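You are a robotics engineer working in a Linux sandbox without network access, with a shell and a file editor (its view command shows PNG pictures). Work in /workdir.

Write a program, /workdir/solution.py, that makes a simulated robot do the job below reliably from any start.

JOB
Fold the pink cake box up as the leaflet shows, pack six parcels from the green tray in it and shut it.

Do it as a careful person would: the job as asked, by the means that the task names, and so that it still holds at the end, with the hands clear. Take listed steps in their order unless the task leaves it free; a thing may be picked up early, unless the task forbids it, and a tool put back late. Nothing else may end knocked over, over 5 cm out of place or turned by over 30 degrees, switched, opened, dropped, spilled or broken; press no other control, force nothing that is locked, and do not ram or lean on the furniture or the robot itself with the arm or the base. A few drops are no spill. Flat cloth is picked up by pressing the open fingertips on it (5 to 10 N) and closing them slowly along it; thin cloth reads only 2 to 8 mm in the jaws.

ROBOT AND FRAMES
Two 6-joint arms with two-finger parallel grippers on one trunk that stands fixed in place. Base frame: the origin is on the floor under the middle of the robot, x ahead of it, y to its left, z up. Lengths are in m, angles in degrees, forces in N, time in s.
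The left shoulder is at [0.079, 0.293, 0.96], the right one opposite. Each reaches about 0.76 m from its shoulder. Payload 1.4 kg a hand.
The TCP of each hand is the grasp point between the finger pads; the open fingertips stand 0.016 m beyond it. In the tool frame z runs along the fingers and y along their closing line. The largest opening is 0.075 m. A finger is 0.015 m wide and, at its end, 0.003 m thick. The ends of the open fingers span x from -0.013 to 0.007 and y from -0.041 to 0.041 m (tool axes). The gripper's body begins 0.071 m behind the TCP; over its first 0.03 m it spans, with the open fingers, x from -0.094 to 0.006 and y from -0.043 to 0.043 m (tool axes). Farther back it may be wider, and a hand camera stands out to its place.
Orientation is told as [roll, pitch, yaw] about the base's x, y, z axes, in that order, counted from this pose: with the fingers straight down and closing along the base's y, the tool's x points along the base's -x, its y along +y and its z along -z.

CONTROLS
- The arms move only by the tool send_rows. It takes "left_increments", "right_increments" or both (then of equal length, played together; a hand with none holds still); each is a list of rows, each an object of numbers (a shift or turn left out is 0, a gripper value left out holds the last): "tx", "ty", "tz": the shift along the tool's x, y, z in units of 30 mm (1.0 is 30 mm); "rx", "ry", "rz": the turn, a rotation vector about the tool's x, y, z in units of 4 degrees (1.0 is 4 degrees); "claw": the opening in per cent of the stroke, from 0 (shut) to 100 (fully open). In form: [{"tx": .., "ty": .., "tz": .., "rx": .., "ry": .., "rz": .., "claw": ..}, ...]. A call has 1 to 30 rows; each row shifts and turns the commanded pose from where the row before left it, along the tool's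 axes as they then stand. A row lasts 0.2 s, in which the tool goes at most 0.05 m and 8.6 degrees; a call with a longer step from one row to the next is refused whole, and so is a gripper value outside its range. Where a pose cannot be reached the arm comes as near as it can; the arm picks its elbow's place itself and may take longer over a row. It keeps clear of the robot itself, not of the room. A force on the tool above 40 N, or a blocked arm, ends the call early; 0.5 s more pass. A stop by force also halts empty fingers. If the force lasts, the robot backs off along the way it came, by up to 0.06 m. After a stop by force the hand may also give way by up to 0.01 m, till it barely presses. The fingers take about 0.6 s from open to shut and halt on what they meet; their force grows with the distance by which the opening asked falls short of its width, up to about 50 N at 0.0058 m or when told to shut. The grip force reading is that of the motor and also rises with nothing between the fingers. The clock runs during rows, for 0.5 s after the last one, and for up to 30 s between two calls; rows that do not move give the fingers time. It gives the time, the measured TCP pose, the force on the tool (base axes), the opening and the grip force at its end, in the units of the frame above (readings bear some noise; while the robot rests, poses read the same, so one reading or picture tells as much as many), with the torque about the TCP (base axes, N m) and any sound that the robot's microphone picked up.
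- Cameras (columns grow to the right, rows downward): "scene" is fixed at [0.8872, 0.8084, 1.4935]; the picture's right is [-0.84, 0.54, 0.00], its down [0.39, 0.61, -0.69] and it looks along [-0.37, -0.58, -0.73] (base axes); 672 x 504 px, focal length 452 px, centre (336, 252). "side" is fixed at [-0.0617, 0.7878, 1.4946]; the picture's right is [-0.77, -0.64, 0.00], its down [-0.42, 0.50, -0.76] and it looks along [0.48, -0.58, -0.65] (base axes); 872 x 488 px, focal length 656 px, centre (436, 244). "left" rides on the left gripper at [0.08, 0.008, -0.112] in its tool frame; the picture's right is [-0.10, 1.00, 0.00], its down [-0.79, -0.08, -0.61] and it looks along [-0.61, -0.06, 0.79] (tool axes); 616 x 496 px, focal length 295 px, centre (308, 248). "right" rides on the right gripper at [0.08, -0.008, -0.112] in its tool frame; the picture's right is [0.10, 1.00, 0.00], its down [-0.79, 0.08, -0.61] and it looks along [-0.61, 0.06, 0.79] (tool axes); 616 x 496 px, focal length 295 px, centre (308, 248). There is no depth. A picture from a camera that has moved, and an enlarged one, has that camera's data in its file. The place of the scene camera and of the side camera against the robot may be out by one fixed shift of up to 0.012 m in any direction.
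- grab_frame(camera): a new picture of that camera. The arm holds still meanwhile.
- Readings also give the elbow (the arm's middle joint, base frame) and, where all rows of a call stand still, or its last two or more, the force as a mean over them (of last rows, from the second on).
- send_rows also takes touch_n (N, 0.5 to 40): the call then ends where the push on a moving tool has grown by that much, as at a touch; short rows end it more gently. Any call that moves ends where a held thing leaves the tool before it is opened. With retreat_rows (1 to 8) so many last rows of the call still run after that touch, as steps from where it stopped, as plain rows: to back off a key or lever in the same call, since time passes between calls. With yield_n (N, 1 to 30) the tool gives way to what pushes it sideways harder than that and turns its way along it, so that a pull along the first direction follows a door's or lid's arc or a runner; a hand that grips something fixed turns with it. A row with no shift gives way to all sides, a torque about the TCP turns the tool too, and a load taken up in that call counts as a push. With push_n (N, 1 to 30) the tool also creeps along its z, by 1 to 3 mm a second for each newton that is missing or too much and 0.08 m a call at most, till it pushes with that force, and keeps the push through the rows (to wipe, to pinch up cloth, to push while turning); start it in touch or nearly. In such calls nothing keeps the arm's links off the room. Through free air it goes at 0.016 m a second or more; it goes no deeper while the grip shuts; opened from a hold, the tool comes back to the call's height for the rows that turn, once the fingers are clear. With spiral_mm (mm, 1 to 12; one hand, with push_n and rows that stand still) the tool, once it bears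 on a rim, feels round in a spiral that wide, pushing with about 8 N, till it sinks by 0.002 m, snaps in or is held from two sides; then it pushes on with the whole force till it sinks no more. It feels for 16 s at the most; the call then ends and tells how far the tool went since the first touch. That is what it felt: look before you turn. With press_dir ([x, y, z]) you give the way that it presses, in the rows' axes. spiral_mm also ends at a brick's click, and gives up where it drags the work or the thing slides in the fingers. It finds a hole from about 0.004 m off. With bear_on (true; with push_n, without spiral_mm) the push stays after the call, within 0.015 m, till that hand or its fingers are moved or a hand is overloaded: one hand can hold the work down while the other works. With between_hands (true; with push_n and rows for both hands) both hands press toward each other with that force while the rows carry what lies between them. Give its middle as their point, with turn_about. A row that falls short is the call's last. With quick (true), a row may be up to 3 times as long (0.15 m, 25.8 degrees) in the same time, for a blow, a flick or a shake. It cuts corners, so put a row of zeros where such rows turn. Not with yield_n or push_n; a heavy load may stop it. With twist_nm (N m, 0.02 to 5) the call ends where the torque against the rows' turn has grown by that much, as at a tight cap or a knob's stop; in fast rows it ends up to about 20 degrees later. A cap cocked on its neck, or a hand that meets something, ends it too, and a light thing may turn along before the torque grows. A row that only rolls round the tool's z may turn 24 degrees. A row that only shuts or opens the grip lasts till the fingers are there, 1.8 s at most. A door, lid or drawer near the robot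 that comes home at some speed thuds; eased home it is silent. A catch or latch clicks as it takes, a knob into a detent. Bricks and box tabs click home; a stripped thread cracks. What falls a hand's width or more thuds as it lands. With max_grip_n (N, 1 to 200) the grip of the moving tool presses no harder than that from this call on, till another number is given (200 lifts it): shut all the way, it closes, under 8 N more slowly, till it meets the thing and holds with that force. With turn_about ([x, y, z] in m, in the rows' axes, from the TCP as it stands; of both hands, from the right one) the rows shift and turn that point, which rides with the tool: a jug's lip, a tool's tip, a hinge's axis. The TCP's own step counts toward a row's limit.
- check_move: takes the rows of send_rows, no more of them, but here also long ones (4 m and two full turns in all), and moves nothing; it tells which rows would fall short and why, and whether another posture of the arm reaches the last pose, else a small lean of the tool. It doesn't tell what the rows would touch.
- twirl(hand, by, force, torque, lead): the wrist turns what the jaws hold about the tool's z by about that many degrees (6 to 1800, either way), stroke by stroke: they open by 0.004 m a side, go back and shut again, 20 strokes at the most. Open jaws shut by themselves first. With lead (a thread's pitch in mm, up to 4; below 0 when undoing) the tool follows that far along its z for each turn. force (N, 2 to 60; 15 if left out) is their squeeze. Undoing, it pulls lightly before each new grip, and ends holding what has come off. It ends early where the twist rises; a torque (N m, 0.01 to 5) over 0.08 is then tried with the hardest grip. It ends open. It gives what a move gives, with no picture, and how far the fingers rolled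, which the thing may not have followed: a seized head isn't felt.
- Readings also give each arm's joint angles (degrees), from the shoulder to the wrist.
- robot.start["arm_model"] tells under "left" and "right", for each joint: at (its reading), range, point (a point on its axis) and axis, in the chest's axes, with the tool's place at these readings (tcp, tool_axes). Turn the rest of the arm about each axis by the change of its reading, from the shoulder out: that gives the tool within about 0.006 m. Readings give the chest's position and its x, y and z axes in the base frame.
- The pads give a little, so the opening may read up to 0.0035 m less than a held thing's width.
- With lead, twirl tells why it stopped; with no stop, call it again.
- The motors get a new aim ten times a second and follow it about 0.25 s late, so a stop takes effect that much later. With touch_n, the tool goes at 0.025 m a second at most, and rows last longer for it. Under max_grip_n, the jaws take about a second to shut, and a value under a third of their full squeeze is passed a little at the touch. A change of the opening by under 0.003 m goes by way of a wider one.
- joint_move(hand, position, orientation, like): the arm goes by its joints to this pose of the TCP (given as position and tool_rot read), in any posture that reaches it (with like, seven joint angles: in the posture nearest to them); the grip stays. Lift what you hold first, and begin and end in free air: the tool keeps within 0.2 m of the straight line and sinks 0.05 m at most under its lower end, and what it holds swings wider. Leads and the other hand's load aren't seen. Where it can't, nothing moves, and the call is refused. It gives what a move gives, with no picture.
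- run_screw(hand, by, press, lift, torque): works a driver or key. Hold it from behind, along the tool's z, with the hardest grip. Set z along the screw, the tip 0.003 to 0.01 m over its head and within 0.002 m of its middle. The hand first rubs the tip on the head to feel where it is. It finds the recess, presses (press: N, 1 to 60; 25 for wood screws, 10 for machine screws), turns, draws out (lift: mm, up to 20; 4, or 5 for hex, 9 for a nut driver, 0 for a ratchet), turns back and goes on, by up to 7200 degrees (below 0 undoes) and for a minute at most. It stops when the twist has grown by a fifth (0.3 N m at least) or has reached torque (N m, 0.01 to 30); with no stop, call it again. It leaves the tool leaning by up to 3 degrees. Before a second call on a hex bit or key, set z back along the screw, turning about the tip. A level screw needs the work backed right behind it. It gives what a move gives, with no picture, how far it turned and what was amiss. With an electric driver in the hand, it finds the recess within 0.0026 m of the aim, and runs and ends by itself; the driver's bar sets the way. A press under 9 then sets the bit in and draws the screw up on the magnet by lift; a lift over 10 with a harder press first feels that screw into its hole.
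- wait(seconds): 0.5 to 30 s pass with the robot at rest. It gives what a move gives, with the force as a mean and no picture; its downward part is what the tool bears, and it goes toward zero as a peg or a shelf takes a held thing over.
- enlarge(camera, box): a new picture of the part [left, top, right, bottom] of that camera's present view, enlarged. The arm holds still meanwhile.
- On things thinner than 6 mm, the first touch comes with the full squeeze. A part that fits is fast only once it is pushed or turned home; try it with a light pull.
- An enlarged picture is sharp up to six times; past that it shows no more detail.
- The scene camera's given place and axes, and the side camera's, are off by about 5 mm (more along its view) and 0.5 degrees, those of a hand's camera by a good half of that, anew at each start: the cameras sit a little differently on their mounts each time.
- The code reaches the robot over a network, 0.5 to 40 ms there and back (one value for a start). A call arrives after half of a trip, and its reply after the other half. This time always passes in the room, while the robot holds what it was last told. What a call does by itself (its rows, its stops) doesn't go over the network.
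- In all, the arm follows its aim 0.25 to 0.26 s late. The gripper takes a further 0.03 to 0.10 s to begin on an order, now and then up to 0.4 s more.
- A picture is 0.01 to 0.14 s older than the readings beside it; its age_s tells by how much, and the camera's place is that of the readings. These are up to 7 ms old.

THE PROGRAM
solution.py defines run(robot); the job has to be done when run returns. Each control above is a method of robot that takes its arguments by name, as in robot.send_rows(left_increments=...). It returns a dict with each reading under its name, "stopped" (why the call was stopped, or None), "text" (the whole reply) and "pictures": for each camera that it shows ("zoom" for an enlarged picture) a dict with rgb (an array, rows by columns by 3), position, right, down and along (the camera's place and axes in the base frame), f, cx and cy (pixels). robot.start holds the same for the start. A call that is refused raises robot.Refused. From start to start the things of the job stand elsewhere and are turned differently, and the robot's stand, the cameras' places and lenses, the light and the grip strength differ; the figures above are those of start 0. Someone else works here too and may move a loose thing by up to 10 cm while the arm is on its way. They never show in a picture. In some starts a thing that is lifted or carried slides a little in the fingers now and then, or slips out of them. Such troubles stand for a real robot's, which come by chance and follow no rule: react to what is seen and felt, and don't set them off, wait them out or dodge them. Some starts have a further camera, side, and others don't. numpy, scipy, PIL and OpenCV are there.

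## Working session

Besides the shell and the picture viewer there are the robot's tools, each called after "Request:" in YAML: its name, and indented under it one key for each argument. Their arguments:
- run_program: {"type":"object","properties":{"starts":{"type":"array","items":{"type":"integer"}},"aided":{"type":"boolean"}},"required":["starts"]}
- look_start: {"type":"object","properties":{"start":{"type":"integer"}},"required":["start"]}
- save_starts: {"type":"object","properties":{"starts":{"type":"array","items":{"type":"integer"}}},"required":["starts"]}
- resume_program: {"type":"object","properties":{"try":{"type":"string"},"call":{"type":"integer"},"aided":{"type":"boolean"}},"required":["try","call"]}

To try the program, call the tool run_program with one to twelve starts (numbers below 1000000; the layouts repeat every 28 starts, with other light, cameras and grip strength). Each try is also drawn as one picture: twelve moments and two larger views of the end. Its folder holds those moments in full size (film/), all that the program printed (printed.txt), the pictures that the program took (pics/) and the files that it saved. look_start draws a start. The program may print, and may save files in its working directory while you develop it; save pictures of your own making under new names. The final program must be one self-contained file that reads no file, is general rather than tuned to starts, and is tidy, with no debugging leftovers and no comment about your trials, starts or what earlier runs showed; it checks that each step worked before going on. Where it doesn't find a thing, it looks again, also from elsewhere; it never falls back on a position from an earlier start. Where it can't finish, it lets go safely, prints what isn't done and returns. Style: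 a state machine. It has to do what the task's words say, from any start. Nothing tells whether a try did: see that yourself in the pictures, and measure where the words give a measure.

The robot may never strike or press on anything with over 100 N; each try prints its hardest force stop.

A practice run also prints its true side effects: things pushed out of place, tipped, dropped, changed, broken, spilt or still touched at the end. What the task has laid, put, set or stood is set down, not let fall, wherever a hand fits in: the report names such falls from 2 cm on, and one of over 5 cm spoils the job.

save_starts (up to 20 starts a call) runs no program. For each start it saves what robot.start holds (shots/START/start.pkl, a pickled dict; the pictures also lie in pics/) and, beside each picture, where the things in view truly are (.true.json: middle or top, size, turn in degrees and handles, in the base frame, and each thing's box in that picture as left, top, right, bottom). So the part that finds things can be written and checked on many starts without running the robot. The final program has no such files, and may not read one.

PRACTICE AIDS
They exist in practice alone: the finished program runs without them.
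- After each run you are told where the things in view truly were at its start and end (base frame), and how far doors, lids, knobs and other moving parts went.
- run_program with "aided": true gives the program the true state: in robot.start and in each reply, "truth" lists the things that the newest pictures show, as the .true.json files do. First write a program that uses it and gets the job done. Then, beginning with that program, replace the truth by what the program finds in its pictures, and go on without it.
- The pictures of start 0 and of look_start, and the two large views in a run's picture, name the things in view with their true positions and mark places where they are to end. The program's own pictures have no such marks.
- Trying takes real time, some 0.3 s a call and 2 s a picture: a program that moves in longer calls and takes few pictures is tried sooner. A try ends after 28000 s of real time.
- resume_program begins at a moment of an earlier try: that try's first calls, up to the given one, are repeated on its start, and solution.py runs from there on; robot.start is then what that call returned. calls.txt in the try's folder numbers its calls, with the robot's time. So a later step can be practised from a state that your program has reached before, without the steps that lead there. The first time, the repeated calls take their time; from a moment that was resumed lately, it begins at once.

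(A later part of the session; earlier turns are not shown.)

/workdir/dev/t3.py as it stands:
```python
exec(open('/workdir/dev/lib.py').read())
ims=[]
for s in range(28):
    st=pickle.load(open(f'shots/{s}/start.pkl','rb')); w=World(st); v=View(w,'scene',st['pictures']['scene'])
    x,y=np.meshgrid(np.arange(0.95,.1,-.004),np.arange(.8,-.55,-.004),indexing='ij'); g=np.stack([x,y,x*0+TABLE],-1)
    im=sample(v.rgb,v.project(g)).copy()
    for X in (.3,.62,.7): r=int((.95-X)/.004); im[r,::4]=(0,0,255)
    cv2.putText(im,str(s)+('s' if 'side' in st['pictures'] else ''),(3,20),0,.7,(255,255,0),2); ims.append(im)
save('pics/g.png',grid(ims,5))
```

```bash
cd /workdir && wc -l src/* && cat src/8_lid.py
```

```text
    68 src/1_basics.py
    92 src/2_box.py
   215 src/3_arm.py
   475 src/4_sight.py
   110 src/5_finding.py
   332 src/6_motion.py
   577 src/7_folds.py
   232 src/8_lid.py
   101 src/9_parcels.py
   379 src/9z_job.py
  2581 total


# ---------------------------------------------------------------- the lid
LID_FLEX = 12
TUCK, TUCK_FOLD = 66, 118
# The angles of the back wall, the lid and its tuck: sprung open, ajar and shut.
LID_SHAPES = list(product(range(38, 79, 8), range(6, 63, 8), (55, 85))) + [(87, lid, 86) for lid in range(65, 98, 3)]


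def backed(pose, distance):
    return pose[0] - distance * pose[1][:, 2], pose[1]


def tuck_grip(world, angle, rest, offset, pitch, flip, tuck=TUCK):
    """The pose in which the jaws hold the edge of the tuck while the back wall is bent from its rest to this angle."""
    fold, shift = world.frames({'back': angle, 'lid': min(0.8 * (angle - rest), LID_FLEX), 'tuck': tuck})['tuck']
    across, outward, face = fold.T
    tool = about(face, pitch) @ np.column_stack([-flip * across, -flip * face, -outward])
    return fold @ mm(offset, 320, 0) + shift - tool @ TIP, tool


def lid_slope(world):
    """The angle at which the end of the open lid stands, seen from the foot of the back wall."""
    return world.angles['back'] + 0.77 * world.angles['lid']


def lid_block(world, back, lid):
    fold, shift = world.frames({'back': back, 'lid': lid})['lid']
    return shift + fold @ mm(0, 217, 20), fold, mm(92, 81, 22)


def plan_tuck_lift(world):
    """The grip on the tuck with which to lift the lid off the table, and the angle that it gets to."""
    start = world.angles['back']
    for end in (46, 40, 35):
        motions = [(0.2 * abs(grip[1]), *map(np.array, zip(*(tuck_grip(world, angle, start, *grip) for angle in (start, end / 2, end)))), grip)
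                   for grip in product((0, -35), range(-10, 41, 10), (1, -1))]
        motions = [motion for motion in motions
                   if world.room_for('left', motion[1][:1], motion[2][:1], 0.02, ['tuck'], other=[]) > 0]
        if motions and (motion := handiest(world, 'left', motions, 0.004, 0, ignore=carried_by(['back']), other=[])):
            return motion[3], end
    raise Trouble('the tuck is out of reach')


def pin_floor(mover, swept):
    """The right hand holds the floor down, clear of the rising lid and of these blocks."""
    spots = [mm(x, y, 0) for y in (0, -25) for x in (0, -40, 40)]
    anchor = plan_pin(mover.world, 'right', spots, swept + [lid_block(mover.world, 92, 14)])
    if anchor is None:
        raise Trouble('the right hand cannot hold the floor down')
    pin(mover, 'right', anchor, 14)


def lift_lid(mover):
    """Pinch the tuck, give it its last fold, and bend the back wall up by it till a finger fits under the lid."""
    world, arm, start = mover.world, mover.arms['left'], mover.world.angles['back']
    grip, end = plan_tuck_lift(world)
    mover.travel('left', backed(tuck_grip(world, start, start, *grip), 0.04), 0.04)
    pin_floor(mover, [block for angle in (start, end / 2, end)
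                      for block in arm.blocks(arm.reach(*tuck_grip(world, angle, start, *grip))[0], 0.03)])
    mover.confirm('left')
    rest = 0.6 * (end - 12)
    way = [tuck_grip(world, angle, start, *grip) for angle in np.linspace(start, end, 14)]
    back = [tuck_grip(world, angle, rest, *grip) for angle in np.linspace(end, rest, 9)]
    folding = [tuck_grip(world, start, start, *grip, tuck) for tuck in np.linspace(TUCK, TUCK_FOLD, 7)]
    world.expect('tuck', TUCK, 5)
    world.loosen_together(('back', 'lid'), list(product(range(0, 31, 2), range(0, 13, 4))))
    mover.settle('left', backed(way[0], 0.035), 0.0015, 2)
    mover.follow('left', [backed(way[0], distance) for distance in (0.022, 0.01, 0, 0)])
    mover.grip('left', 0.)
    check_pinch(mover, 'tuck')
    mover.follow('left', folding + folding[-1:] * 15)
    mover.follow('left', folding[::-1])
    mover.follow('left', way + way[-1:] * 16)
    mover.follow('left', back + back[-1:])
    mover.follow('left', back[-1:] * 3 + [backed(back[-1], distance) for distance in (0.01, 0.03, 0.05, 0.07)], 0.024)
    mover.look('left')


def behind_lid(world, back, lid, inset, gap=0.0045):
    """The point off the lid's outer face, so far in from its end."""
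    fold, shift = world.frames({'back': back, 'lid': lid})['lid']
    return fold @ [0, 0.298 - inset, -gap] + shift


def pushing_point(world, back, lid):
    """Where a fingertip pushes the lid: near its end at first, later toward its middle, to leave room for the other hand."""
    inset = np.interp(back, [20, 50, 90], [0.024, 0.033, 0.023]) + np.interp(lid, [14, 30, 60], [0, 0.017, 0.072])
    return behind_lid(world, back, lid, inset)


def raising_points(world):
    """The way of a fingertip that comes in behind the end of the lid and pushes the back wall upright, and the lid's last angle."""
    bent = np.clip(world.angles['lid'] - 8, 0, 44)
    rest = min(lid_slope(world) - 0.77 * bent, 55)
    low = max(rest - 11, 3.5)
    points = [behind_lid(world, angle, bent, inset) for angle, inset in ((rest, -0.05), (low, -0.03), (low, -0.005), (low, 0.012))]
    points += list(np.linspace(points[-1], pushing_point(world, low, bent), 2 + int(bent / 15))[1:-1])
    return points + [pushing_point(world, angle, bent + np.clip(0.5 * (angle - rest), 0, LID_FLEX))
                     for angle in np.linspace(low, 91, int((91 - low) / 4.5) + 1)[1:]], bent + LID_FLEX


def tip_at(point, tool):
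    return point - tool @ TIP, tool


def plan_push(world, points, wanted_rake=22):
    """The handiest tool axes with which the shut fingers, coming from behind the lid, pass through these points.

    They are raked, so that the end of the lid rides up on them, and turn a flat side to it: their heel would press it down.
    """
    points, motions = np.array(points)[np.linspace(0, len(points) - 1, 7).round().astype(int)], []
    for rake, lean, heading in product(range(12, 37, 4), range(10, 45, 5), range(-180, 180, 10)):
        tool = world.box_axes @ turn(np.radians([-rake, -lean, 0])) @ about(UP, heading) @ FINGERS_DOWN
        if (heel := abs(tool[:, 0] @ world.box_axes[:, 1])) < 0.45:
            motions.append((0.7 * abs(rake - wanted_rake) + 0.45 * lean + 10 * heel, points - tool @ TIP, [tool] * len(points)))
    motion = handiest(world, 'left', motions, 0, 0.003, ignore=list(PANELS))
    if motion is None:
        raise Trouble('the lid is out of reach')
    return motion[2][0]


def raise_back(mover):
    """Push the lid from behind till the back wall stands, and hold it there for the crease to set."""
    world = mover.world
    points, _ = raising_points(world)
    tool = plan_push(world, points, 32)
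    mover.travel('left', tip_at(points[0], tool), 0.)
    if 'right' not in mover.pins:
        pin_floor(mover, mover.arms['left'].blocks())
    points, bent = raising_points(world)
    way_back = ([pushing_point(world, back, lid) for back, lid in np.linspace((91, bent), (42, bent - LID_FLEX), 12)]
                + [behind_lid(world, 40, bent - LID_FLEX, inset) for inset in (0.01, -0.02, -0.05)])
    world.loosen_together(('back', 'lid'), list(product(range(10, 63, 4), range(0, 41, 8))))
    mover.follow('left', [tip_at(point, tool) for point in points])
    mover.rest(8)
    mover.follow('left', [tip_at(point, tool) for point in way_back])
    unpin(mover, 'right')
    mover.park('right')


def plan_stop(world, other):
    """The tool axes with which the shut fingers of the right hand keep the box from sliding, and guide the tuck."""
    points = world.in_room([mm(0, -93, 30), mm(0, -125, 50), mm(0, -120, 135), tuck_point(64, 108), tuck_point(82, 108)])
    lean = 40 * world.box_axes[:2, 1] + 10 * unit(world.box_place - world.arms['right'].points[0])[:2]
    motions = [(0.3 * cost, [points[0] - tool @ TIP], [tool]) for cost, tool in stances(lean, (0, 10, 20))
               if world.arms['right'].reach(points - tool @ TIP, np.array([tool] * len(points)))[1].min() > 4]
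    motion = motions and handiest(world, 'right', motions, 0, 0.002, other=other)
    if not motion:
        raise Trouble('the front of the box is out of reach')
    return motion[2][0]


def tuck_frame(lid, tuck):
    return panel_frames({'back': 88, 'lid': lid + 2, 'tuck': tuck})['tuck']


def tuck_point(lid, tuck):
    """Where in the box's frame a fingertip bears on the outside of the tuck, above the rim."""
    fold, shift = tuck_frame(lid, tuck)
    return fold @ [0, 0.298 + np.interp(lid, [76, 82], [0.03, 0.015]), -0.0035] + shift


def on_lid(world, tool, *angles):
    return [tip_at(pushing_point(world, 90, lid), tool) for lid in angles]


def tuck_in(mover, depth):
    """The left hand pushes the lid over; the right one backs the box at first, then bends the tuck in to this angle.

    Meanwhile the lid is held between the two fingertips, so that the box does not slide. Returns the left tool's axes.
    """
    world, arm = mover.world, mover.arms['left']
    points, bent = raising_points(world)
    left = plan_push(world, points + [pushing_point(world, 90, lid) for lid in np.linspace(bent, 90, 13)])
    swept = [block for pose in on_lid(world, left, bent, 60, 90) for block in arm.blocks(arm.reach(*pose)[0], 0)]
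    right = plan_stop(world, swept + [lid_block(world, 90, lid) for lid in (30, 45, 60)])

    def ahead(*places):
        return [tip_at(world.in_room(mm(0, *place)), right) for place in places]

    def both(lids, tucks):
        lids, tucks = np.broadcast_arrays(lids, tucks)
        efforts = np.interp(tucks, [55, 100], [0, 1])
        presses = [(-(2 + 5 * effort) * UP - 2 * effort * world.box_axes[:, 1], TIP) for effort in efforts]
        pushes = [(effort * (3.5 * world.box_axes @ tuck_frame(lid, tuck)[0][:, 2] + 1.5 * UP), TIP)
                  for lid, tuck, effort in zip(lids, tucks, efforts)]
        tips = [tip_at(world.in_room(tuck_point(*pair)), right) for pair in zip(lids, tucks)]
        mover.play({'left': mover.way_through('left', on_lid(world, left, *lids), presses),
                    'right': mover.way_through('right', tips, pushes)})

    mover.travel('left', tip_at(points[0], left), 0.)
    mover.travel('right', *ahead((-115, 60)), 0.)
    mover.confirm('right')
    mover.follow('right', ahead((-113, 45), (-110, 32), (-103, 30), (-97, 30), (-93, 30), (-93, 30)))
    mover.settle('right', *ahead((-93, 30)), 0.002, 2)
    world.move_box(world.box_place, -0.004 * world.box_axes[:, 1], 0)
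    points, bent = raising_points(world)
    world.loosen_together(('back', 'lid', 'tuck'), LID_SHAPES)
    mover.follow('left', [tip_at(point, left) for point in points])
    mover.follow('left', on_lid(world, left, *np.arange(min(bent + 5, 55), 56, 5), 55))
    if pose_gap(arm.pose, *on_lid(world, left, 55))[0] > 0.01:
        mover.follow('left', on_lid(world, left, *np.linspace(45, bent, 6)) + [tip_at(point, left) for point in points[::-1]])
        raise Trouble('a wing is caught on a side wall')
    mover.follow('right', ahead((-105, 35), (-125, 50), (-132, 80), (-130, 110), (-115, 135)))
    mover.follow('left', on_lid(world, left, 60, 64, 64), None, [(-2 * UP, TIP)])
    for tucks in ((5, 20, 32, 44, 55), (62, 70, 78), (85, 92, 98), (depth, depth)):
        both(64, tucks)
    for lids in ((66, 68, 70), (72, 74, 76), (78, 80, 82, 82)):
        both(lids, depth)
    mover.follow('right', ahead((-82, 60), (-100, 66), (-120, 75), (-145, 90)))
    return left


def press_lid(mover, tool, start, allowance):
    """Press the lid home from this angle; if it goes down, within the allowance, hold it there for its creases to set."""
    world, arm = mover.world, mover.arms['left']
    home, = on_lid(world, tool, 90)
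    mover.follow('left', on_lid(world, tool, *np.arange(start, 90, 2), 90, 90), None, [(-6 * UP, TIP)])
    if (arm.pose[0] + arm.pose[1] @ lowest_tip(tool))[2] < pushing_point(world, 90, 90)[2] + allowance:
        mover.follow('left', [home] * 3, None, [(-9 * UP, TIP)])
        mover.rest(10)
    mover.follow('left', [raised(home, height) for height in (0, 0.005, 0.01, 0.02, 0.04, 0.07, 0.1, 0.13)])


def shut_lid(mover, depth):
    world = mover.world
    if world.angles['back'] + world.angles['lid'] < 160:
        return press_lid(mover, tuck_in(mover, depth), 84, -0.002)
    tool = plan_push(world, [pushing_point(world, 90, lid) for lid in (60, 90)])
    mover.travel('left', raised(*on_lid(world, tool, 72), 0.02), 0.)
    press_lid(mover, tool, 72, 0.001)
```

```bash
cd /workdir && cat src/9z_job.py
```

```text
# ---------------------------------------------------------------- the job
PATIENCE = 6
EARS = ['near front ear', 'far front ear', 'far back ear', 'near back ear']
VIEWPOINTS = {'left': [mm(-90, 40, 280), mm(-110, 0, 210), mm(-40, 130, 210), mm(-40, -40, 190)],
              'right': [mm(-60, -170, 270), mm(-90, -130, 210), mm(0, -190, 200), mm(-40, -100, 190)]}
# What is left to do when a state does not get through.
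STEPS = {'survey': 'find the box', 'calibrate': 'find the box', 'near_side': 'fold the side walls', 'far_side': 'fold the side walls',
         'ears': 'fold the ears in', 'front': 'fold the front wall', 'latch': 'lock the inner wall', 'lid_flaps': 'fold the lid\'s flaps',
         'back': 'fold the back wall', 'count': 'pack the parcels', 'take': 'pack the parcels', 'put': 'pack the parcels',
         'shut': 'shut the lid'}


class Job:
    """The state machine: each state is a method that does a step, checks it and names the next state."""

    def __init__(self, robot):
        self.world = World(robot.start)
        self.mover = Mover(robot, self.world)
        self.state, self.interrupted, self.setbacks = 'survey', None, Counter()
        self.tray = self.hold = None
        self.turned_ears, self.waiting, self.packed = set(), [], set()

    def step(self):
        try:
            self.state = getattr(self, self.state)()
        except (Trouble, self.mover.robot.Refused) as trouble:
            if self.state in ('give_up', 'leave'):
                self.state = 'leave' if self.state == 'give_up' else 'done'
                return
            if self.state != 'recover':
                self.interrupted = self.state
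            self.setbacks[self.interrupted] += 1
            self.state = 'recover' if self.setbacks[self.interrupted] <= PATIENCE else 'give_up'
            print(f'Trying to {STEPS[self.interrupted]}: {trouble}')

    # -------- finding things
    def survey(self):
        """Find the blank, the tray and the table's edge roughly; at a second try, from other places."""
        world, mover, tries = self.world, self.mover, sum(self.setbacks.values())
        views = {camera: View(world, camera, picture) for camera, picture in mover.robot.start['pictures'].items()}
        if tries:
            for hand, y in (('left', 0.2), ('right', -0.2)):
                table = level_grid((0.3, y - 0.2), (0.65, y + 0.25), 0.1, TABLE).reshape(-1, 3)
                views[hand] = mover.peer(hand, np.array([0.3, y * (0.8 + 0.3 * (tries % 3)), TABLE + 0.36]), table)
            views['scene'] = mover.view('scene')
        own = [views[camera] for camera in ('scene', 'left', 'right')]
        (place, yaw, blank_match), (*self.tray, tray_match) = find_blank(own), find_tray(own)
        if min(blank_match, tray_match) < 0.5:
            raise Trouble('the blank or the tray is not to be seen')
        world.box_lie = *place[:2], yaw
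        world.box_may_move(0.015, 4)
        world.study(views['scene'], 0, WIDE_REACHES)
        edge = find_table_edge([view for view in views.values() if view.arm is None], place)
        world.table_edge = place[0] - 0.14 if edge is None else edge
        self.mark_tray()
        free = max(world.outline()[:, 0].max(), self.tray[0][0] + 0.15, 0.59) + 0.02
        leaning = about([0, 1, 0], 27)
        world.blocks['beyond'] = np.array([free, 0, TABLE]) + leaning @ [0.3, 0, 0], leaning, np.array([0.3, 1, 0.5])
        return 'calibrate'

    def mark_tray(self):
        place, yaw = self.tray
        self.world.blocks['tray'] = np.r_[place[:2], TABLE], about(UP, yaw), np.r_[TRAY[:2] / 2, 0.023]

    def calibrate(self):
        """Pictures of the flat blank in unlike postures tell how each arm differs from its readings."""
        world, mover = self.world, self.mover
        for hand, eyes in VIEWPOINTS.items():
            mover.park(OTHER[hand])
            tools, good = [], 0
            for eye in eyes:
                view = mover.peer(hand, world.box_place + eye, world.in_room(EDGE_PLACE[::8]), tools, STROKE)
                tools.append(mover.aim(hand)[1])
                if good < 2:
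                    world.fit_fingertips(view)
                good += world.study(view, 0, WIDE_REACHES, max(7 - 4 * good, 0))
            if good < 3:
                raise Trouble(f'the {hand} hand does not see the blank well')
        self.see_tray()
        mover.park('right')
        return 'near_side'

    def see_tray(self):
        view = self.peer_at('right', self.tray[0], 0.13)
        *tray, match = find_tray([view])
        if match > 0.6:
            self.tray = tray
        self.mark_tray()

    def peer_at(self, hand, middle, reach, unlike=()):
        """A picture of the table's top about a point."""
        targets = level_grid(middle[:2] - reach, middle[:2] + 1.1 * reach, reach / 2, TABLE).reshape(-1, 3)
        eye = np.r_[middle[:2] - 0.04 * unit((middle - self.world.arms[hand].points[0])[:2]), TABLE + 0.17 + reach]
        return self.mover.peer(hand, eye, targets, unlike, 0.)

    def find_box(self):
        """Look where the box was; if it is not there, where the scene camera shows the most pink."""
        world, mover, lie, tools = self.world, self.mover, self.world.box_lie, []
        for height in (0.37, 0.4, 0.34, 0.42):
            view = mover.peer('left', world.in_room([-0.08, 0.04, height]), world.outline(), tools)
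            tools.append(mover.aim('left')[1])
            if world.study(view, 0.12, needed=0.6):
                return mover.second_opinion()
            if len(tools) == 2:
                mover.park('left')
                world.search_table(mover.view('scene'))
                if lies_apart(lie, world.box_lie, 0.25, 90):
                    world.box_lie = lie
        world.box_lie = lie
        raise Trouble('the box is not to be found')

    # -------- folding
    @property
    def working_x(self):
        return max(0.4, self.world.table_edge + 0.093)

    def misplaced(self, goal, distance, degrees):
        return lies_apart(self.world.box_lie, goal, distance, degrees) or self.world.box_lie[0] < self.world.table_edge + 0.078

    def square_up(self):
        """Bring the box to where both arms work on it best; after a setback, to a slightly different place."""
        world, setbacks = self.world, self.setbacks[self.state]
        goal = np.array([0.4, 0.22, -8]) + (self.working_x - 0.4) * np.array([1, 0.4, -120])
        goal = clear_of_tray(world, goal + (setbacks > 1) * np.array([0, 0.015, 6 * (-1) ** setbacks]), 0.04)
        if self.misplaced(goal, *((0.012, 4) if setbacks > 1 else (0.02, 6))):
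            self.mover.park('right')
            slide_box(self.mover, goal)

    def draw_near(self):
        """The same for a blank that has no wall yet to be taken by."""
        for _ in range(4):
            _, y, yaw = self.world.box_lie
            goal = clear_of_tray(self.world, np.array([self.working_x, np.clip(y, 0.2, 0.3), yaw]), 0.02)
            if self.misplaced(goal, 0.025, 5):
                drag_blank(self.mover, goal)

    def near_side(self):
        self.raise_side('near', self.draw_near)
        return 'far_side'

    def far_side(self):
        self.raise_side('far', self.square_up)
        return 'ears'

    def raise_side(self, wall, place_box):
        """A side wall that leans outward would hold its ears too high for the front wall to close over them."""
        world = self.world
        for _ in range(8):
            if world.angles[wall] >= 84:
                return world.expect(wall, world.angles[wall], 2)
            if wall == 'far' or world.angles[wall] < 8:
                place_box()
            if world.angles[wall] < 36:
                nip(self.mover, wall, fold_for(81))
            else:
                crease_wall(self.mover, wall, 21 if world.angles[wall] < 72 else 24)
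        raise Trouble(f'the {wall} wall does not stay upright')

    def fold_flap(self, hinge, rest, least):
        """Nip a flap till it rests at the least angle; a stubborn one is allowed to fall short by a little."""
        world, goal, firm_nips = self.world, fold_for(rest), 0
        for _ in range(12):
            before = world.angles[hinge]
            if before > least - 2 * max(firm_nips - 1, 0):
                return world.expect(hinge, before, 2)
            self.square_up()
            nip(self.mover, hinge, goal)
            if before > STEEP and world.angles[hinge] > 72:
                goal, firm_nips = goal + 0.8 * (fold_for(rest) - fold_for(world.angles[hinge])), firm_nips + 1
        raise Trouble(f'the {hinge} flap does not stay up')

    def ears(self):
        for ear in EARS * 3:
            if ear not in self.turned_ears:
                self.square_up()
                turn_ear(self.mover, ear)
                if self.world.angles[ear] > 72:
                    self.turned_ears.add(ear)
        if len(self.turned_ears) < len(EARS):
            raise Trouble('an ear does not stay in')
        for ear in EARS:
            self.world.expect(ear, self.world.angles[ear], 2)
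        return 'front'

    def front(self):
        """Raise the edge of the inner wall, and lift the whole front by it."""
        world, mover = self.world, self.mover
        if world.angles['front'] < 30:
            if world.angles['front'] < 6:
                self.fold_flap('inner', 40, 8)
            self.square_up()
            lift_front(mover)
        if world.angles['front'] < 30:
            raise Trouble('the front does not stay up')
        return 'latch'

    def latch(self):
        """Each of the two tabs clicks as it goes home; a front that stands by itself is trusted only after more tries."""
        world, mover = self.world, self.mover
        if world.angles['front'] < 30:
            return 'front'
        if world.angles['front'] < 84:
            mover.clicks = 0
        if mover.clicks < 2:
            if self.setbacks['latch']:
                self.square_up()
            try:
                comb = roll_front(mover, propping_steps if world.angles['rim'] + world.angles['inner'] > 70 else rolling_steps)
                press_rim(mover, comb)
                mover.park('right')
                release_front(mover, comb.section)
            finally:
                world.loosen_together(('front', 'rim', 'inner'), FRONT_SHAPES)
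            mover.look('left')
        if world.angles['front'] < 84 or mover.clicks < 2 and self.setbacks['latch'] < 2:
            raise Trouble('the tabs are not in their slots')
        for hinge, angle in zip(('front', 'rim', 'inner'), LATCHED):
            world.expect(hinge, angle, 1)
        return 'lid_flaps'

    def lid_flaps(self):
        """The wings must lean in, or they would come down on the side walls; the tuck must not, for it holds the lid shut."""
        for hinge, rest, least in (('near wing', 96, 92), ('far wing', 96, 92), ('tuck', 64, 45)):
            self.fold_flap(hinge, rest, least)
        return 'back'

    def back(self):
        world, mover = self.world, self.mover
        self.square_up()
        if lid_slope(world) < 11:
            lift_lid(mover)
        if lid_slope(world) < 11:
            raise Trouble('the lid does not stay off the table')
        raise_back(mover)
        self.find_box()
        if lid_slope(world) < 33 or world.angles['back'] < 20:
            raise Trouble('the back wall does not stay up')
        world.expect('back', world.angles['back'], 5)
        return 'count'

    # -------- packing
    def level_at(self, place):
        """The height of the middle of a parcel that lies here: in the box, on the tray or on the bare table."""
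        on_tray = (np.abs((place - self.tray[0]) @ about(UP, self.tray[1]))[:2] < TRAY[:2] / 2).all()
        return np.r_[place[:2], PARCEL_LEVEL if on_tray or self.in_box(place) else TABLE + PARCEL[2] / 2]

    def in_box(self, place):
        return (np.abs(self.world.in_box(place)[:2]) < 0.09).all()

    def spot(self, k):
        return Parcel(self.level_at(self.world.in_room(SPOTS[k])), self.world.box_lie[2] + 90)

    def mark_parcels(self, but=None):
        world = self.world
        others = [self.spot(k) for k in self.packed] + [parcel for parcel in self.waiting if parcel is not but]
        world.blocks = {'beyond': world.blocks['beyond'], **dict(enumerate(map(parcel_block, others)))}

    def sort_out(self, sightings):
        """The packed spots at which a parcel is seen; and the other parcels, the surest first, each with whether it is sure."""
        seen, others = set(), []
        for place, yaw, quality in sorted(sightings, key=lambda sighting: -sighting[2]):
            there = {k for k in self.packed if np.linalg.norm(place - self.spot(k).place) < 0.018}
            seen |= there
            if not there and all(np.linalg.norm(place - parcel.place) > 0.025 for parcel, _ in others):
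                free = not any(overlaps(place, parcel) for parcel in [*map(self.spot, self.packed), *(parcel for parcel, _ in others)])
                others.append((Parcel(self.level_at(place), yaw), quality * free))
        return seen, [(parcel, quality > 0.85) for parcel, quality in sorted(others, key=lambda other: -other[1])]

    def count(self):
        """Find the six parcels: those that were set down on their spots in the box are packed, the others wait."""
        world, mover, sightings = self.world, self.mover, []
        places = [('right', self.tray[0], 0.15), ('right', (2 * self.tray[0] + world.in_room(RELAY)) / 3, 0.2),
                  ('left', world.in_room(RELAY / 2), 0.15), ('left', world.box_place, 0.08)]
        if self.packed:
            places.insert(0, places.pop())
        tools = {'left': [], 'right': []}
        for hand, middle, reach in places * 2:
            mover.park(OTHER[hand])
            view = self.peer_at(hand, middle, reach, tools[hand])
            tools[hand].append(mover.aim(hand)[1])
            sightings += find_parcels(view, np.r_[middle[:2], PARCEL_LEVEL], reach + 0.06)
            seen, others = self.sort_out(sightings)
            sure = sum(is_sure for _, is_sure in others)
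            if len(seen) + sure >= len(SPOTS):
                break
        self.packed -= set(list(self.packed - seen)[:max(len(self.packed) + sure - len(SPOTS), 0)])
        self.waiting = [parcel for parcel, _ in others[:len(SPOTS) - len(self.packed)]]
        if len(self.packed) == len(SPOTS):
            return 'shut'
        if not self.waiting:
            raise Trouble('a parcel is not to be found')
        return 'take'

    def goal_for(self, hold):
        """Where a hand sets its parcel down: the left one in the box, the right one within the left one's reach."""
        world = self.world
        if hold.hand == 'left':
            free = [k for k in range(len(SPOTS)) if k not in self.packed]
            return next((self.spot(k) for k in free if plan_put(world, self.spot(k), Hold('left'), 0)), self.spot(free[0]))
        place = self.level_at(world.in_room(RELAY))
        away = place - world.arms['right'].points[0]
        return Parcel(place, np.degrees(np.arctan2(away[1], away[0])) + 90 * hold.lengthwise)

    def take(self):
        """The left hand takes a parcel that it reaches with ease; else the right one fetches one for it."""
        world = self.world
        self.waiting.sort(key=lambda parcel: np.linalg.norm(parcel.place - world.box_place))
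        for (hand, reach, pivot), parcel in product((('left', 0.5, 12), ('right', 0.8, 24), ('left', 0.65, 24)), self.waiting):
            self.mark_parcels(parcel)
            near = np.linalg.norm((parcel.place - world.arms[hand].points[1])[:2]) < reach
            if near and (hold := plan_hold(world, hand, parcel, self.goal_for, pivot)):
                self.mover.park(OTHER[hand])
                self.waiting = [other for other in self.waiting if other is not parcel]
                take_parcel(self.mover, parcel, hold)
                self.hold = hold
                return 'put'
        raise Trouble('no parcel can be taken')

    def put(self):
        world, mover, hold = self.world, self.mover, self.hold
        self.mark_parcels()
        goal = self.goal_for(hold)
        put_parcel(mover, goal, hold)
        self.hold = None
        if hold.hand == 'right':
            self.waiting.append(goal)
            return 'take'
        self.packed.add(min(range(len(SPOTS)), key=lambda k: np.linalg.norm(self.spot(k).place - goal.place)))
        return 'take' if self.waiting and len(self.packed) < len(SPOTS) else 'count'

    # -------- shutting, and leaving off
    def shut(self):
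        world, mover = self.world, self.mover
        self.mark_tray()
        mover.park('right')
        shut_lid(mover, 112 if self.setbacks['shut'] else 105)
        mover.park('right')
        world.loosen_together(('back', 'lid', 'tuck'), LID_SHAPES)
        self.find_box()
        if world.angles['back'] + world.angles['lid'] < 176:
            raise Trouble('the lid does not stay down')
        return 'leave'

    def recover(self):
        """Let go, find the box again and take up the step that was interrupted."""
        mover = self.mover
        if self.hold and not has_parcel(mover, self.hold.hand):
            self.hold = None
        for hand in ('right', 'left'):
            mover.let_go(hand, bool(self.hold) and self.hold.hand == hand)
        if self.interrupted in ('survey', 'calibrate'):
            return 'survey'
        mover.withdraw()
        self.find_box()
        if self.interrupted in ('take', 'put'):
            return 'put' if self.hold else 'count'
        return self.interrupted

    def give_up(self):
        steps = list(dict.fromkeys(STEPS.values()))
        print('Not done:', ', '.join(steps[steps.index(STEPS[self.interrupted]):]))
        if self.hold:
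            hand, pose = self.hold.hand, self.mover.aim(self.hold.hand)
            self.mover.play({hand: self.mover.along_lines(hand, [raised(pose, TABLE + 0.015 - pose[0][2])])}, touch_n=12)
        return 'leave'

    def leave(self):
        for hand in ('right', 'left'):
            self.mover.let_go(hand)
            self.mover.park(hand, STROKE)
        return 'done'


def run(robot):
    job = Job(robot)
    while job.state != 'done':
        job.step()
```

```bash
cd /workdir && cat dev/v.py && for d in runs/074_start*; do echo == $d; grep "STATE shut\|STATE back\|STATE leave\|STATE count" $d/log.txt | head -8; done
```

```text
"""v.py run n0 n1 [hinges,...] : per-call trace"""
import sys
exec(open('/workdir/dev/lib.py').read())
SHORT['tuck']='lid flap'
def opened(run):
    d=sorted(glob.glob(f'/workdir/runs/{run}*'))[0]; st,pics,log,L=pickle.load(open(d+'/log.pkl','rb')); st['pictures']=pics
    return d,st,log,L
def true_angles(truth): return {k:t['now'] for k,v in SHORT.items() for t in truth or [] if t['name'].endswith(v) and 'now' in t}
def true_box(truth): return next(([*t['centre'],t['yaw'],t['tilt']] for t in truth or [] if t['name']=='pink cake box'),None)
def ab(k): return ''.join(x[0] for x in k.split()) if ' ' in k else k[:3]
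def at(run,n):
    """world and view as at the look of call n"""
    d,st,log,L=opened(run); l=[l for l in L if l['n']==n]; w=World(st); e=[e for e in log if e['n']==n][0]
    if l: w.state[:]=l[0]['state']; w.cover=l[0]['cover'].astype('f8'); w.loose={(h,) if isinstance(h,str) else h:(a.reshape(len(a),-1),b) for h,(a,b) in l[0]['loose'].items()}
    else: w.state[:]=e['state']
    r=[x for x in log if x['n']<=n and 'left_position' in x['reply']][-1]['reply']
    for a in w.arms.values(): a.read(r)
    shots=[x['n'] for x in log if x['call'] in('grab_frame','enlarge')]; fs=sorted(glob.glob(d+'/pics/*.png'),key=lambda f:int(f.split('/')[-1].split('_')[0]))
    fs=[f for f in fs if not f.split('/')[-1].startswith('000')]; f=fs[shots.index(n)] if len(fs)==len(shots) else fs[-len(shots):][shots.index(n)]; p=json.load(open(f[:-4]+'.json')); p['rgb']=cv2.imread(f)[...,::-1].copy()
    for k in('position','right','down','along'): p[k]=np.array(p[k])
    return w,View(w,e['args']['camera'],p),e
if __name__=='__main__':
    d,st,log,L=opened(sys.argv[1]); w=World(st); H=sys.argv[4].split(',') if len(sys.argv)>4 else []; I=lambda v:' '.join('%.0f'%x for x in v)
    for e in log:
        if int(sys.argv[2])<=e['n']<=int(sys.argv[3]) and e['call'] in('send_rows','wait'):
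            r=e['reply']; w.state[:]=e['state']; T=true_angles(r.get('truth')); B=true_box(r.get('truth'))
            fn=[x for x in e['where'] if x[0] not in('call','play','follow','run','line','rest','grip')][0]; s='%d %s'%(e['n'],fn[0][:9])
            hands=[h for h in w.arms if h+'_increments' in e['args']]
            if not hands and e['args'].get('seconds',0)<1: continue
            for h in hands or ['left']:
                a=w.arms[h]; a.read(r); p,R=a.pose
                tips=[w.in_box(p+R@[0,k*a.opening/2,.016])*1e3+[0,0,1.5] for k in((1,-1) if a.opening>.002 else (0,))]
                s+=' %s%s [%s] F[%s] w%.1f/%.0f'%(h[0],e['args'].get(h+'_increments',''),'|'.join(map(I,tips)),I(a.force@w.box_axes),a.opening*1e3,r[h+'_finger_force'])
            if B: s+=' box[%s]'%I([*(w.in_box(B[:3])*1e3),B[3]-w.box_lie[2]])
            print(s,*['%s=%.0f'%(ab(k),v) for k,v in T.items() if ab(k) in H],(r['stopped'] or '')[11:17])
== runs/074_start56
562 STATE back t=925 [411 217 -10] nea=90 nw=96 fw=94 nbe=88 fbe=89 tuc=63
591 STATE count t=992 [412 221 -11] nea=89 nw=96 fw=94 bac=41 nbe=89 fbe=90 tuc=68
811 STATE count t=1349 [414 223 -11] nea=89 far=89 rim=81 inn=98 fro=90 nfe=90 ffe=90 fbe=90
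826 STATE shut t=1379 [414 223 -11] nea=89 far=89 rim=81 inn=98 fro=90 nfe=90 ffe=90 nbe=89
865 STATE shut t=1453 [423 213 -10] nea=89 nw=95 fw=93 bac=50 nbe=89 fbe=89 lid=46 tuc=59
892 STATE leave t=1507 [423 213 -10] nea=90 nw=94 rim=90 inn=89 fro=89 nfe=90 lid=95 tuc=85
== runs/074_start57
453 STATE back t=753 [400 215  -9] nea=90 nw=96 fw=96 nbe=88 fbe=89 tuc=40
482 STATE count t=820 [401 219  -9] nea=90 nw=96 fw=96 bac=41 nbe=89 fbe=90 tuc=65
515 STATE count t=882 [401 222  -9] nea=90 nw=96 rim=80 inn=99 fro=90 nfe=90 nbe=89
719 STATE count t=1220 [403 220  -9] nea=90 far=89 rim=80 inn=99 fro=90 nfe=90 ffe=90 fbe=90
730 STATE shut t=1247 [403 220  -9] nea=90 nw=96 fw=96 bac=41 nbe=89 tuc=65
757 STATE leave t=1306 [402 218  -9] nw=96 fw=95 rim=80 inn=99 bac=88 nbe=89 lid=94 tuc=86
== runs/074_start58
508 STATE back t=815 [400 217  -8] far=89 nw=92 fw=94 nbe=88 fbe=89 tuc=64
537 STATE count t=882 [401 219  -8] nea=90 nw=92 fw=94 bac=41 nbe=89 fbe=90 tuc=68
757 STATE count t=1250 [403 221  -8] nea=90 far=89 rim=83 inn=96 fro=90 nfe=90 ffe=90 fbe=90
772 STATE shut t=1281 [403 221  -8] nea=90 far=89 rim=83 inn=96 fro=90 nfe=90 ffe=90 nbe=89
798 STATE leave t=1337 [401 219  -8] nea=90 nw=91 rim=83 inn=96 fro=90 nfe=90 lid=95 tuc=85
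== runs/074_start62
497 STATE back t=792 [404 223  -8] nea=90 nw=93 fw=91 nbe=88 fbe=89 tuc=58
525 STATE count t=859 [406 225  -9] nea=90 nw=93 fw=91 bac=41 nbe=89 fbe=90 tuc=66
570 STATE count t=940 [407 228  -9] nea=90 nw=93 rim=85 inn=94 fro=89 nfe=90 nbe=89
787 STATE count t=1297 [406 227  -9] nea=90 far=89 rim=85 inn=94 fro=89 nfe=90 ffe=90 fbe=90
802 STATE shut t=1326 [406 227  -9] nea=90 far=89 rim=85 inn=94 fro=89 nfe=90 ffe=90 nbe=89
832 STATE shut t=1387 [405 228  -9] nea=90 nw=92 rim=85 inn=94 nfe=90 nbe=90 lid=94 tuc=86
== runs/074_start63
497 STATE back t=835 [410 208 -11] nea=90 nw=93 fw=95 nbe=88 fbe=89 tuc=43
526 STATE count t=903 [411 211 -11] nea=90 nw=93 fw=95 bac=41 nbe=89 fbe=90 tuc=65
693 STATE count t=1166 [412 212 -11] nea=90 far=89 rim=86 inn=93 fro=89 nfe=90 ffe=90 fbe=90
704 STATE shut t=1190 [412 212 -11] nw=93 rim=86 inn=93 fro=89 ffe=90 nbe=89 tuc=65
738 STATE shut t=1256 [415 213 -11] nea=90 nw=92 fw=94 rim=86 inn=93 nfe=90 lid=54 tuc=24
754 STATE shut t=1290 [416 214 -13] nea=90 nw=91 fw=95 rim=86 inn=93 nfe=90 lid=53 tuc=24
769 STATE shut t=1325 [422 214 -17] nea=91 nw=93 fw=95 rim=86 bac=53 nbe=89 lid=55 tuc=27
== runs/074_start64
490 STATE back t=809 [448 249 -20] nea=90 nw=68 fw=94 nbe=88 fbe=89 tuc=62
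521 STATE count t=882 [453 251 -22] nea=90 nw=68 fw=94 rim=84 nbe=89 fbe=89 lid=9 tuc=67
== runs/074_start65
522 STATE back t=845 [397 216  -7] nea=90 nw=94 fw=101 nbe=88 fbe=89 tuc=63
552 STATE count t=913 [397 219  -7] nea=90 nw=94 fw=101 bac=41 nbe=89 fbe=90 tuc=68
658 STATE count t=1091 [396 221  -6] nea=90 nw=94 rim=86 inn=94 fro=89 nfe=90 nbe=89
797 STATE count t=1330 [398 220  -7] nea=90 far=89 rim=86 inn=94 fro=89 nfe=90 ffe=90 fbe=90
800 STATE shut t=1334 [398 220  -7] far=89 rim=86 inn=94 fro=89 bac=41 ffe=90 nbe=89 fbe=90
826 STATE leave t=1388 [398 219  -7] nea=90 nw=94 rim=86 inn=94 fro=89 nfe=90 lid=94 tuc=86
== runs/074_start67
454 STATE back t=747 [410 216  -8] nea=89 nw=92 fw=93 nbe=88 fbe=89 tuc=62
483 STATE count t=816 [410 218  -9] nea=89 nw=92 fw=93 bac=41 nbe=89 fbe=90 lid=3 tuc=68
730 STATE count t=1220 [413 219  -8] nea=89 far=89 rim=83 inn=96 fro=89 nfe=90 ffe=90 fbe=90
745 STATE shut t=1251 [413 219  -8] nea=89 far=89 rim=83 inn=96 fro=89 nfe=90 ffe=90 nbe=89
== runs/074_start68
450 STATE back t=737 [392 226  -9] nea=89 nw=94 fw=95 nbe=88 fbe=89 tuc=51
480 STATE count t=805 [394 229  -9] nea=89 nw=94 fw=95 bac=41 nbe=89 fbe=90 tuc=65
710 STATE count t=1182 [396 232  -9] nea=89 far=89 rim=88 inn=91 fro=89 nfe=90 ffe=90 fbe=90
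725 STATE shut t=1214 [396 232  -9] nea=89 far=89 rim=88 inn=91 fro=89 nfe=90 ffe=90 nbe=89
755 STATE shut t=1273 [394 230  -9] nea=90 nw=94 rim=88 inn=91 fro=89 nfe=90 lid=94 tuc=85
764 STATE leave t=1298 [394 230  -9] nea=90 nw=94 rim=88 inn=91 fro=89 nfe=90 lid=94 tuc=85
== runs/074_start77
513 STATE back t=843 [398 210 -10] nea=90 nw=95 fw=94 nbe=88 fbe=88 tuc=63
543 STATE count t=912 [399 214 -10] nea=90 nw=95 fw=94 bac=42 nbe=89 fbe=90 lid=3 tuc=68
598 STATE count t=1013 [400 213 -10] nea=90 nw=95 fw=94 bac=42 nbe=89 fbe=90 lid=3 tuc=68
794 STATE count t=1346 [401 216 -10] nea=90 far=90 rim=84 inn=95 fro=89 nfe=90 ffe=90 fbe=90
809 STATE shut t=1377 [401 216 -10] nea=90 far=90 rim=84 inn=95 fro=89 nfe=90 ffe=90 nbe=89
835 STATE leave t=1433 [399 212 -10] far=90 nw=94 fw=93 rim=84 bac=88 fbe=89 lid=94 tuc=86
== runs/074_start79
603 STATE back t=996 [443 239 -15] far=89 nw=95 fw=94 nbe=88 fbe=88 tuc=63
634 STATE count t=1070 [447 239 -17] nea=90 nw=95 fw=94 bac=41 nbe=89 fbe=89 lid=3 tuc=68
== runs/074_start82
569 STATE back t=932 [407 210  -9] nea=90 nw=93 fw=92 nbe=88 fbe=89 tuc=58
598 STATE count t=1001 [409 215  -9] nea=90 nw=93 fw=92 bac=41 nbe=89 fbe=90 tuc=66
637 STATE count t=1071 [408 215  -8] nea=90 nw=93 fw=92 bac=41 nbe=89 fbe=90 tuc=66
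813 STATE count t=1356 [411 216  -8] nea=90 far=89 rim=90 inn=89 fro=89 nfe=90 ffe=90 fbe=90
824 STATE shut t=1375 [411 216  -8] nw=93 rim=90 fro=89 ffe=90 nbe=89 tuc=66
855 STATE shut t=1437 [411 221  -8] nea=90 nw=93 fw=91 rim=91 inn=88 nfe=90 lid=54 tuc=38
```

```bash
cd /workdir && cat /tmp/t3.py; cat src/2_box.py
```

```text
__name__='x'
exec(open('/workdir/dev/v.py').read())
for dd in [f[:-8] for f in sorted(glob.glob('/workdir/runs/07[0123]*/log.pkl'))]:
    d,st,log,L=opened(dd.split('/')[-1]); w=World(st)
    for i,e in enumerate(log):
        fn=[x for x in e['where'] if x[0] not in('call','play','follow','run','line','rest','grip')]
        if e['call']=='send_rows' and fn and fn[0][0] in('press_lid',) and 'press_lid' not in [x[0] for x in log[i-1]['where']]:
            w.state[:]=e['state']; a=w.arms['left']; a.read(e['reply']); p,R=a.pose; Rb=w.box_axes.T@R
            T=true_angles(e['reply'].get('truth'))
            print(d[14:],e['n'],'lean',np.degrees(np.arcsin(Rb[:2,2])).round(),'x',Rb[:,0].round(2),'dz tip %.1f low %.1f'%(1e3*((p+R@TIP)[2]-pushing_point(w,90,90)[2]),1e3*((p+R@lowest_tip(R))[2]-pushing_point(w,90,90)[2])),T.get('back'),T.get('lid'),end=' | ')
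            # the push to 55 and 64
            ks=[k for k in range(i-16,i) if log[k]['call']=='send_rows' and 'left_increments' in log[k]['args'] and 'right_increments' not in log[k]['args'] and 'tuck_in' in [x[0] for x in log[k]['where']]][-2:]
            for k,ang in zip(ks,(55,64)):
                w.state[:]=log[k]['state']; a.read(log[k]['reply']); p,R=a.pose
                print(ang,(1e3*(p+R@TIP-pushing_point(w,90,ang))@w.box_axes).round(),(a.force@w.box_axes).round(),true_angles(log[k]['reply'].get('truth')).get('lid'),end=' ')
            print()

# ---------------------------------------------------------------- the box
CARD = 0.003


def _mirror(outline):
    return [(-x, y) for x, y in outline[::-1]]


def _both(half):
    return half + _mirror(half)


def _panels():
    """name -> (parent, a point of the hinge, outward direction, outline); flat, in mm."""
    side = [(94.55, -83.2), (143.6, -83.2), (143.6, 83.2), (94.55, 83.2)]
    front_ear = [(97.5, -142), (131.7, -142), (141.7, -122.5), (141.7, -83.2), (97.5, -83.2)]
    back_ear = [(97.5, 83.2), (141.7, 83.2), (141.7, 119.7), (132, 139), (97.5, 139)]
    wing = [(90, 142), (99.5, 144.6), (107, 150), (114.8, 158.7), (123, 172), (131, 187),
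            (131, 275), (90, 290.5)]
    panels = {
        'floor': (None, (0, 0), (0, 1), _both([(94.55, -86.6), (94.55, 86.6)])),
        'front': ('floor', (0, -86.6), (0, -1), _both([(96, -135.7), (96, -91), (94.55, -86.6)])),
        'rim': ('front', (0, -135.7), (0, -1), _both([(92, -142.3), (92, -135.7)])),
        'inner': ('rim', (0, -142.3), (0, -1),
                  _both([(34.6, -188), (36, -191), (68, -191), (69.3, -188), (89.2, -188), (91.7, -142.3)])),
        'back': ('floor', (0, 86.6), (0, 1), _both([(94.5, 86.6), (94.5, 136)])),
        'lid': ('back', (0, 136), (0, 1), _both([(90.3, 136), (90.3, 298)])),
        'tuck': ('lid', (0, 298), (0, 1), _both([(85.3, 298), (74, 338)])),
    }
    for name, sign, flip in (('far', 1, list), ('near', -1, _mirror)):
        panels[name] = ('floor', (sign * 94.55, 0), (sign, 0), flip(side))
        panels[name + ' front ear'] = (name, (0, -83.2), (0, -1), flip(front_ear))
        panels[name + ' back ear'] = (name, (0, 83.2), (0, 1), flip(back_ear))
        panels[name + ' wing'] = ('lid', (sign * 90, 0), (sign, 0), flip(wing))
    return {name: (parent, np.array([*hinge, 0]) / 1000, np.array([*out, 0.]), np.array(outline) / 1000)
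            for name, (parent, hinge, out, outline) in panels.items()}


PANELS = _panels()
SLOTS = [np.array(o) / 1000 for s in ([(33.8, -81.8), (33.8, -77.1), (70.3, -77.1), (70.3, -81.8)],)
         for o in (s, _mirror(s))]


def carried_by(hinges):
    """The panels that move when these creases are folded."""
    moved = set(hinges)
    for name, (parent, *_) in PANELS.items():
        if parent in moved:
            moved.add(name)
    return moved


def inside(outline, points):
    """Which of the points lie within the polygon."""
    x, y = points[:, 0, None], points[:, 1, None]
    (x0, y0), (x1, y1) = outline.T, np.roll(outline, -1, 0).T
    crosses = ((y0 > y) != (y1 > y)) & (x < x0 + (y - y0) * (x1 - x0) / (y1 - y0 + 1e-12))
    return crosses.sum(1) % 2 == 1


def _edge_samples(spacing=0.004):
    """Points round the panels: their panel, place and outward normal in the flat blank, and the kind of edge."""
    samples = []
    for index, (name, (_, _, _, outline)) in enumerate(PANELS.items()):
        for loop in [outline] + (SLOTS if name == 'floor' else []):
            for a, b in zip(loop, np.roll(loop, -1, 0)):
                count = int(np.linalg.norm(b - a) / spacing)
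                out = unit([(b - a)[1], (a - b)[0]])
                for k in range(count):
                    point = a + (k + 0.5) / count * (b - a)
                    creased = any(inside(panel[3], (point + 0.0008 * out)[None])[0] for panel in PANELS.values())
                    kind = 'slot' if loop is not outline else 'crease' if creased else 'cut'
                    if kind != 'crease' or k % 2:
                        samples.append((index, [*point, 0], [*out, 0], kind))
    return map(np.array, zip(*samples))


EDGE_OWNER, EDGE_PLACE, EDGE_NORMAL, EDGE_KIND = _edge_samples()


def panel_frames(angles):
    """Turn and shift of each panel from the flat blank to the box's frame."""
    frames = {}
    for name, (parent, hinge, out, _) in PANELS.items():
        if parent is None:
            frames[name] = np.eye(3), np.zeros(3)
            continue
        turn, shift = frames[parent]
        fold = turn @ cv2.Rodrigues(np.array([out[1], -out[0], 0]) * np.radians(angles.get(name, 0.)))[0]
        frames[name] = fold, turn @ hinge + shift - fold @ hinge
    return frames
```

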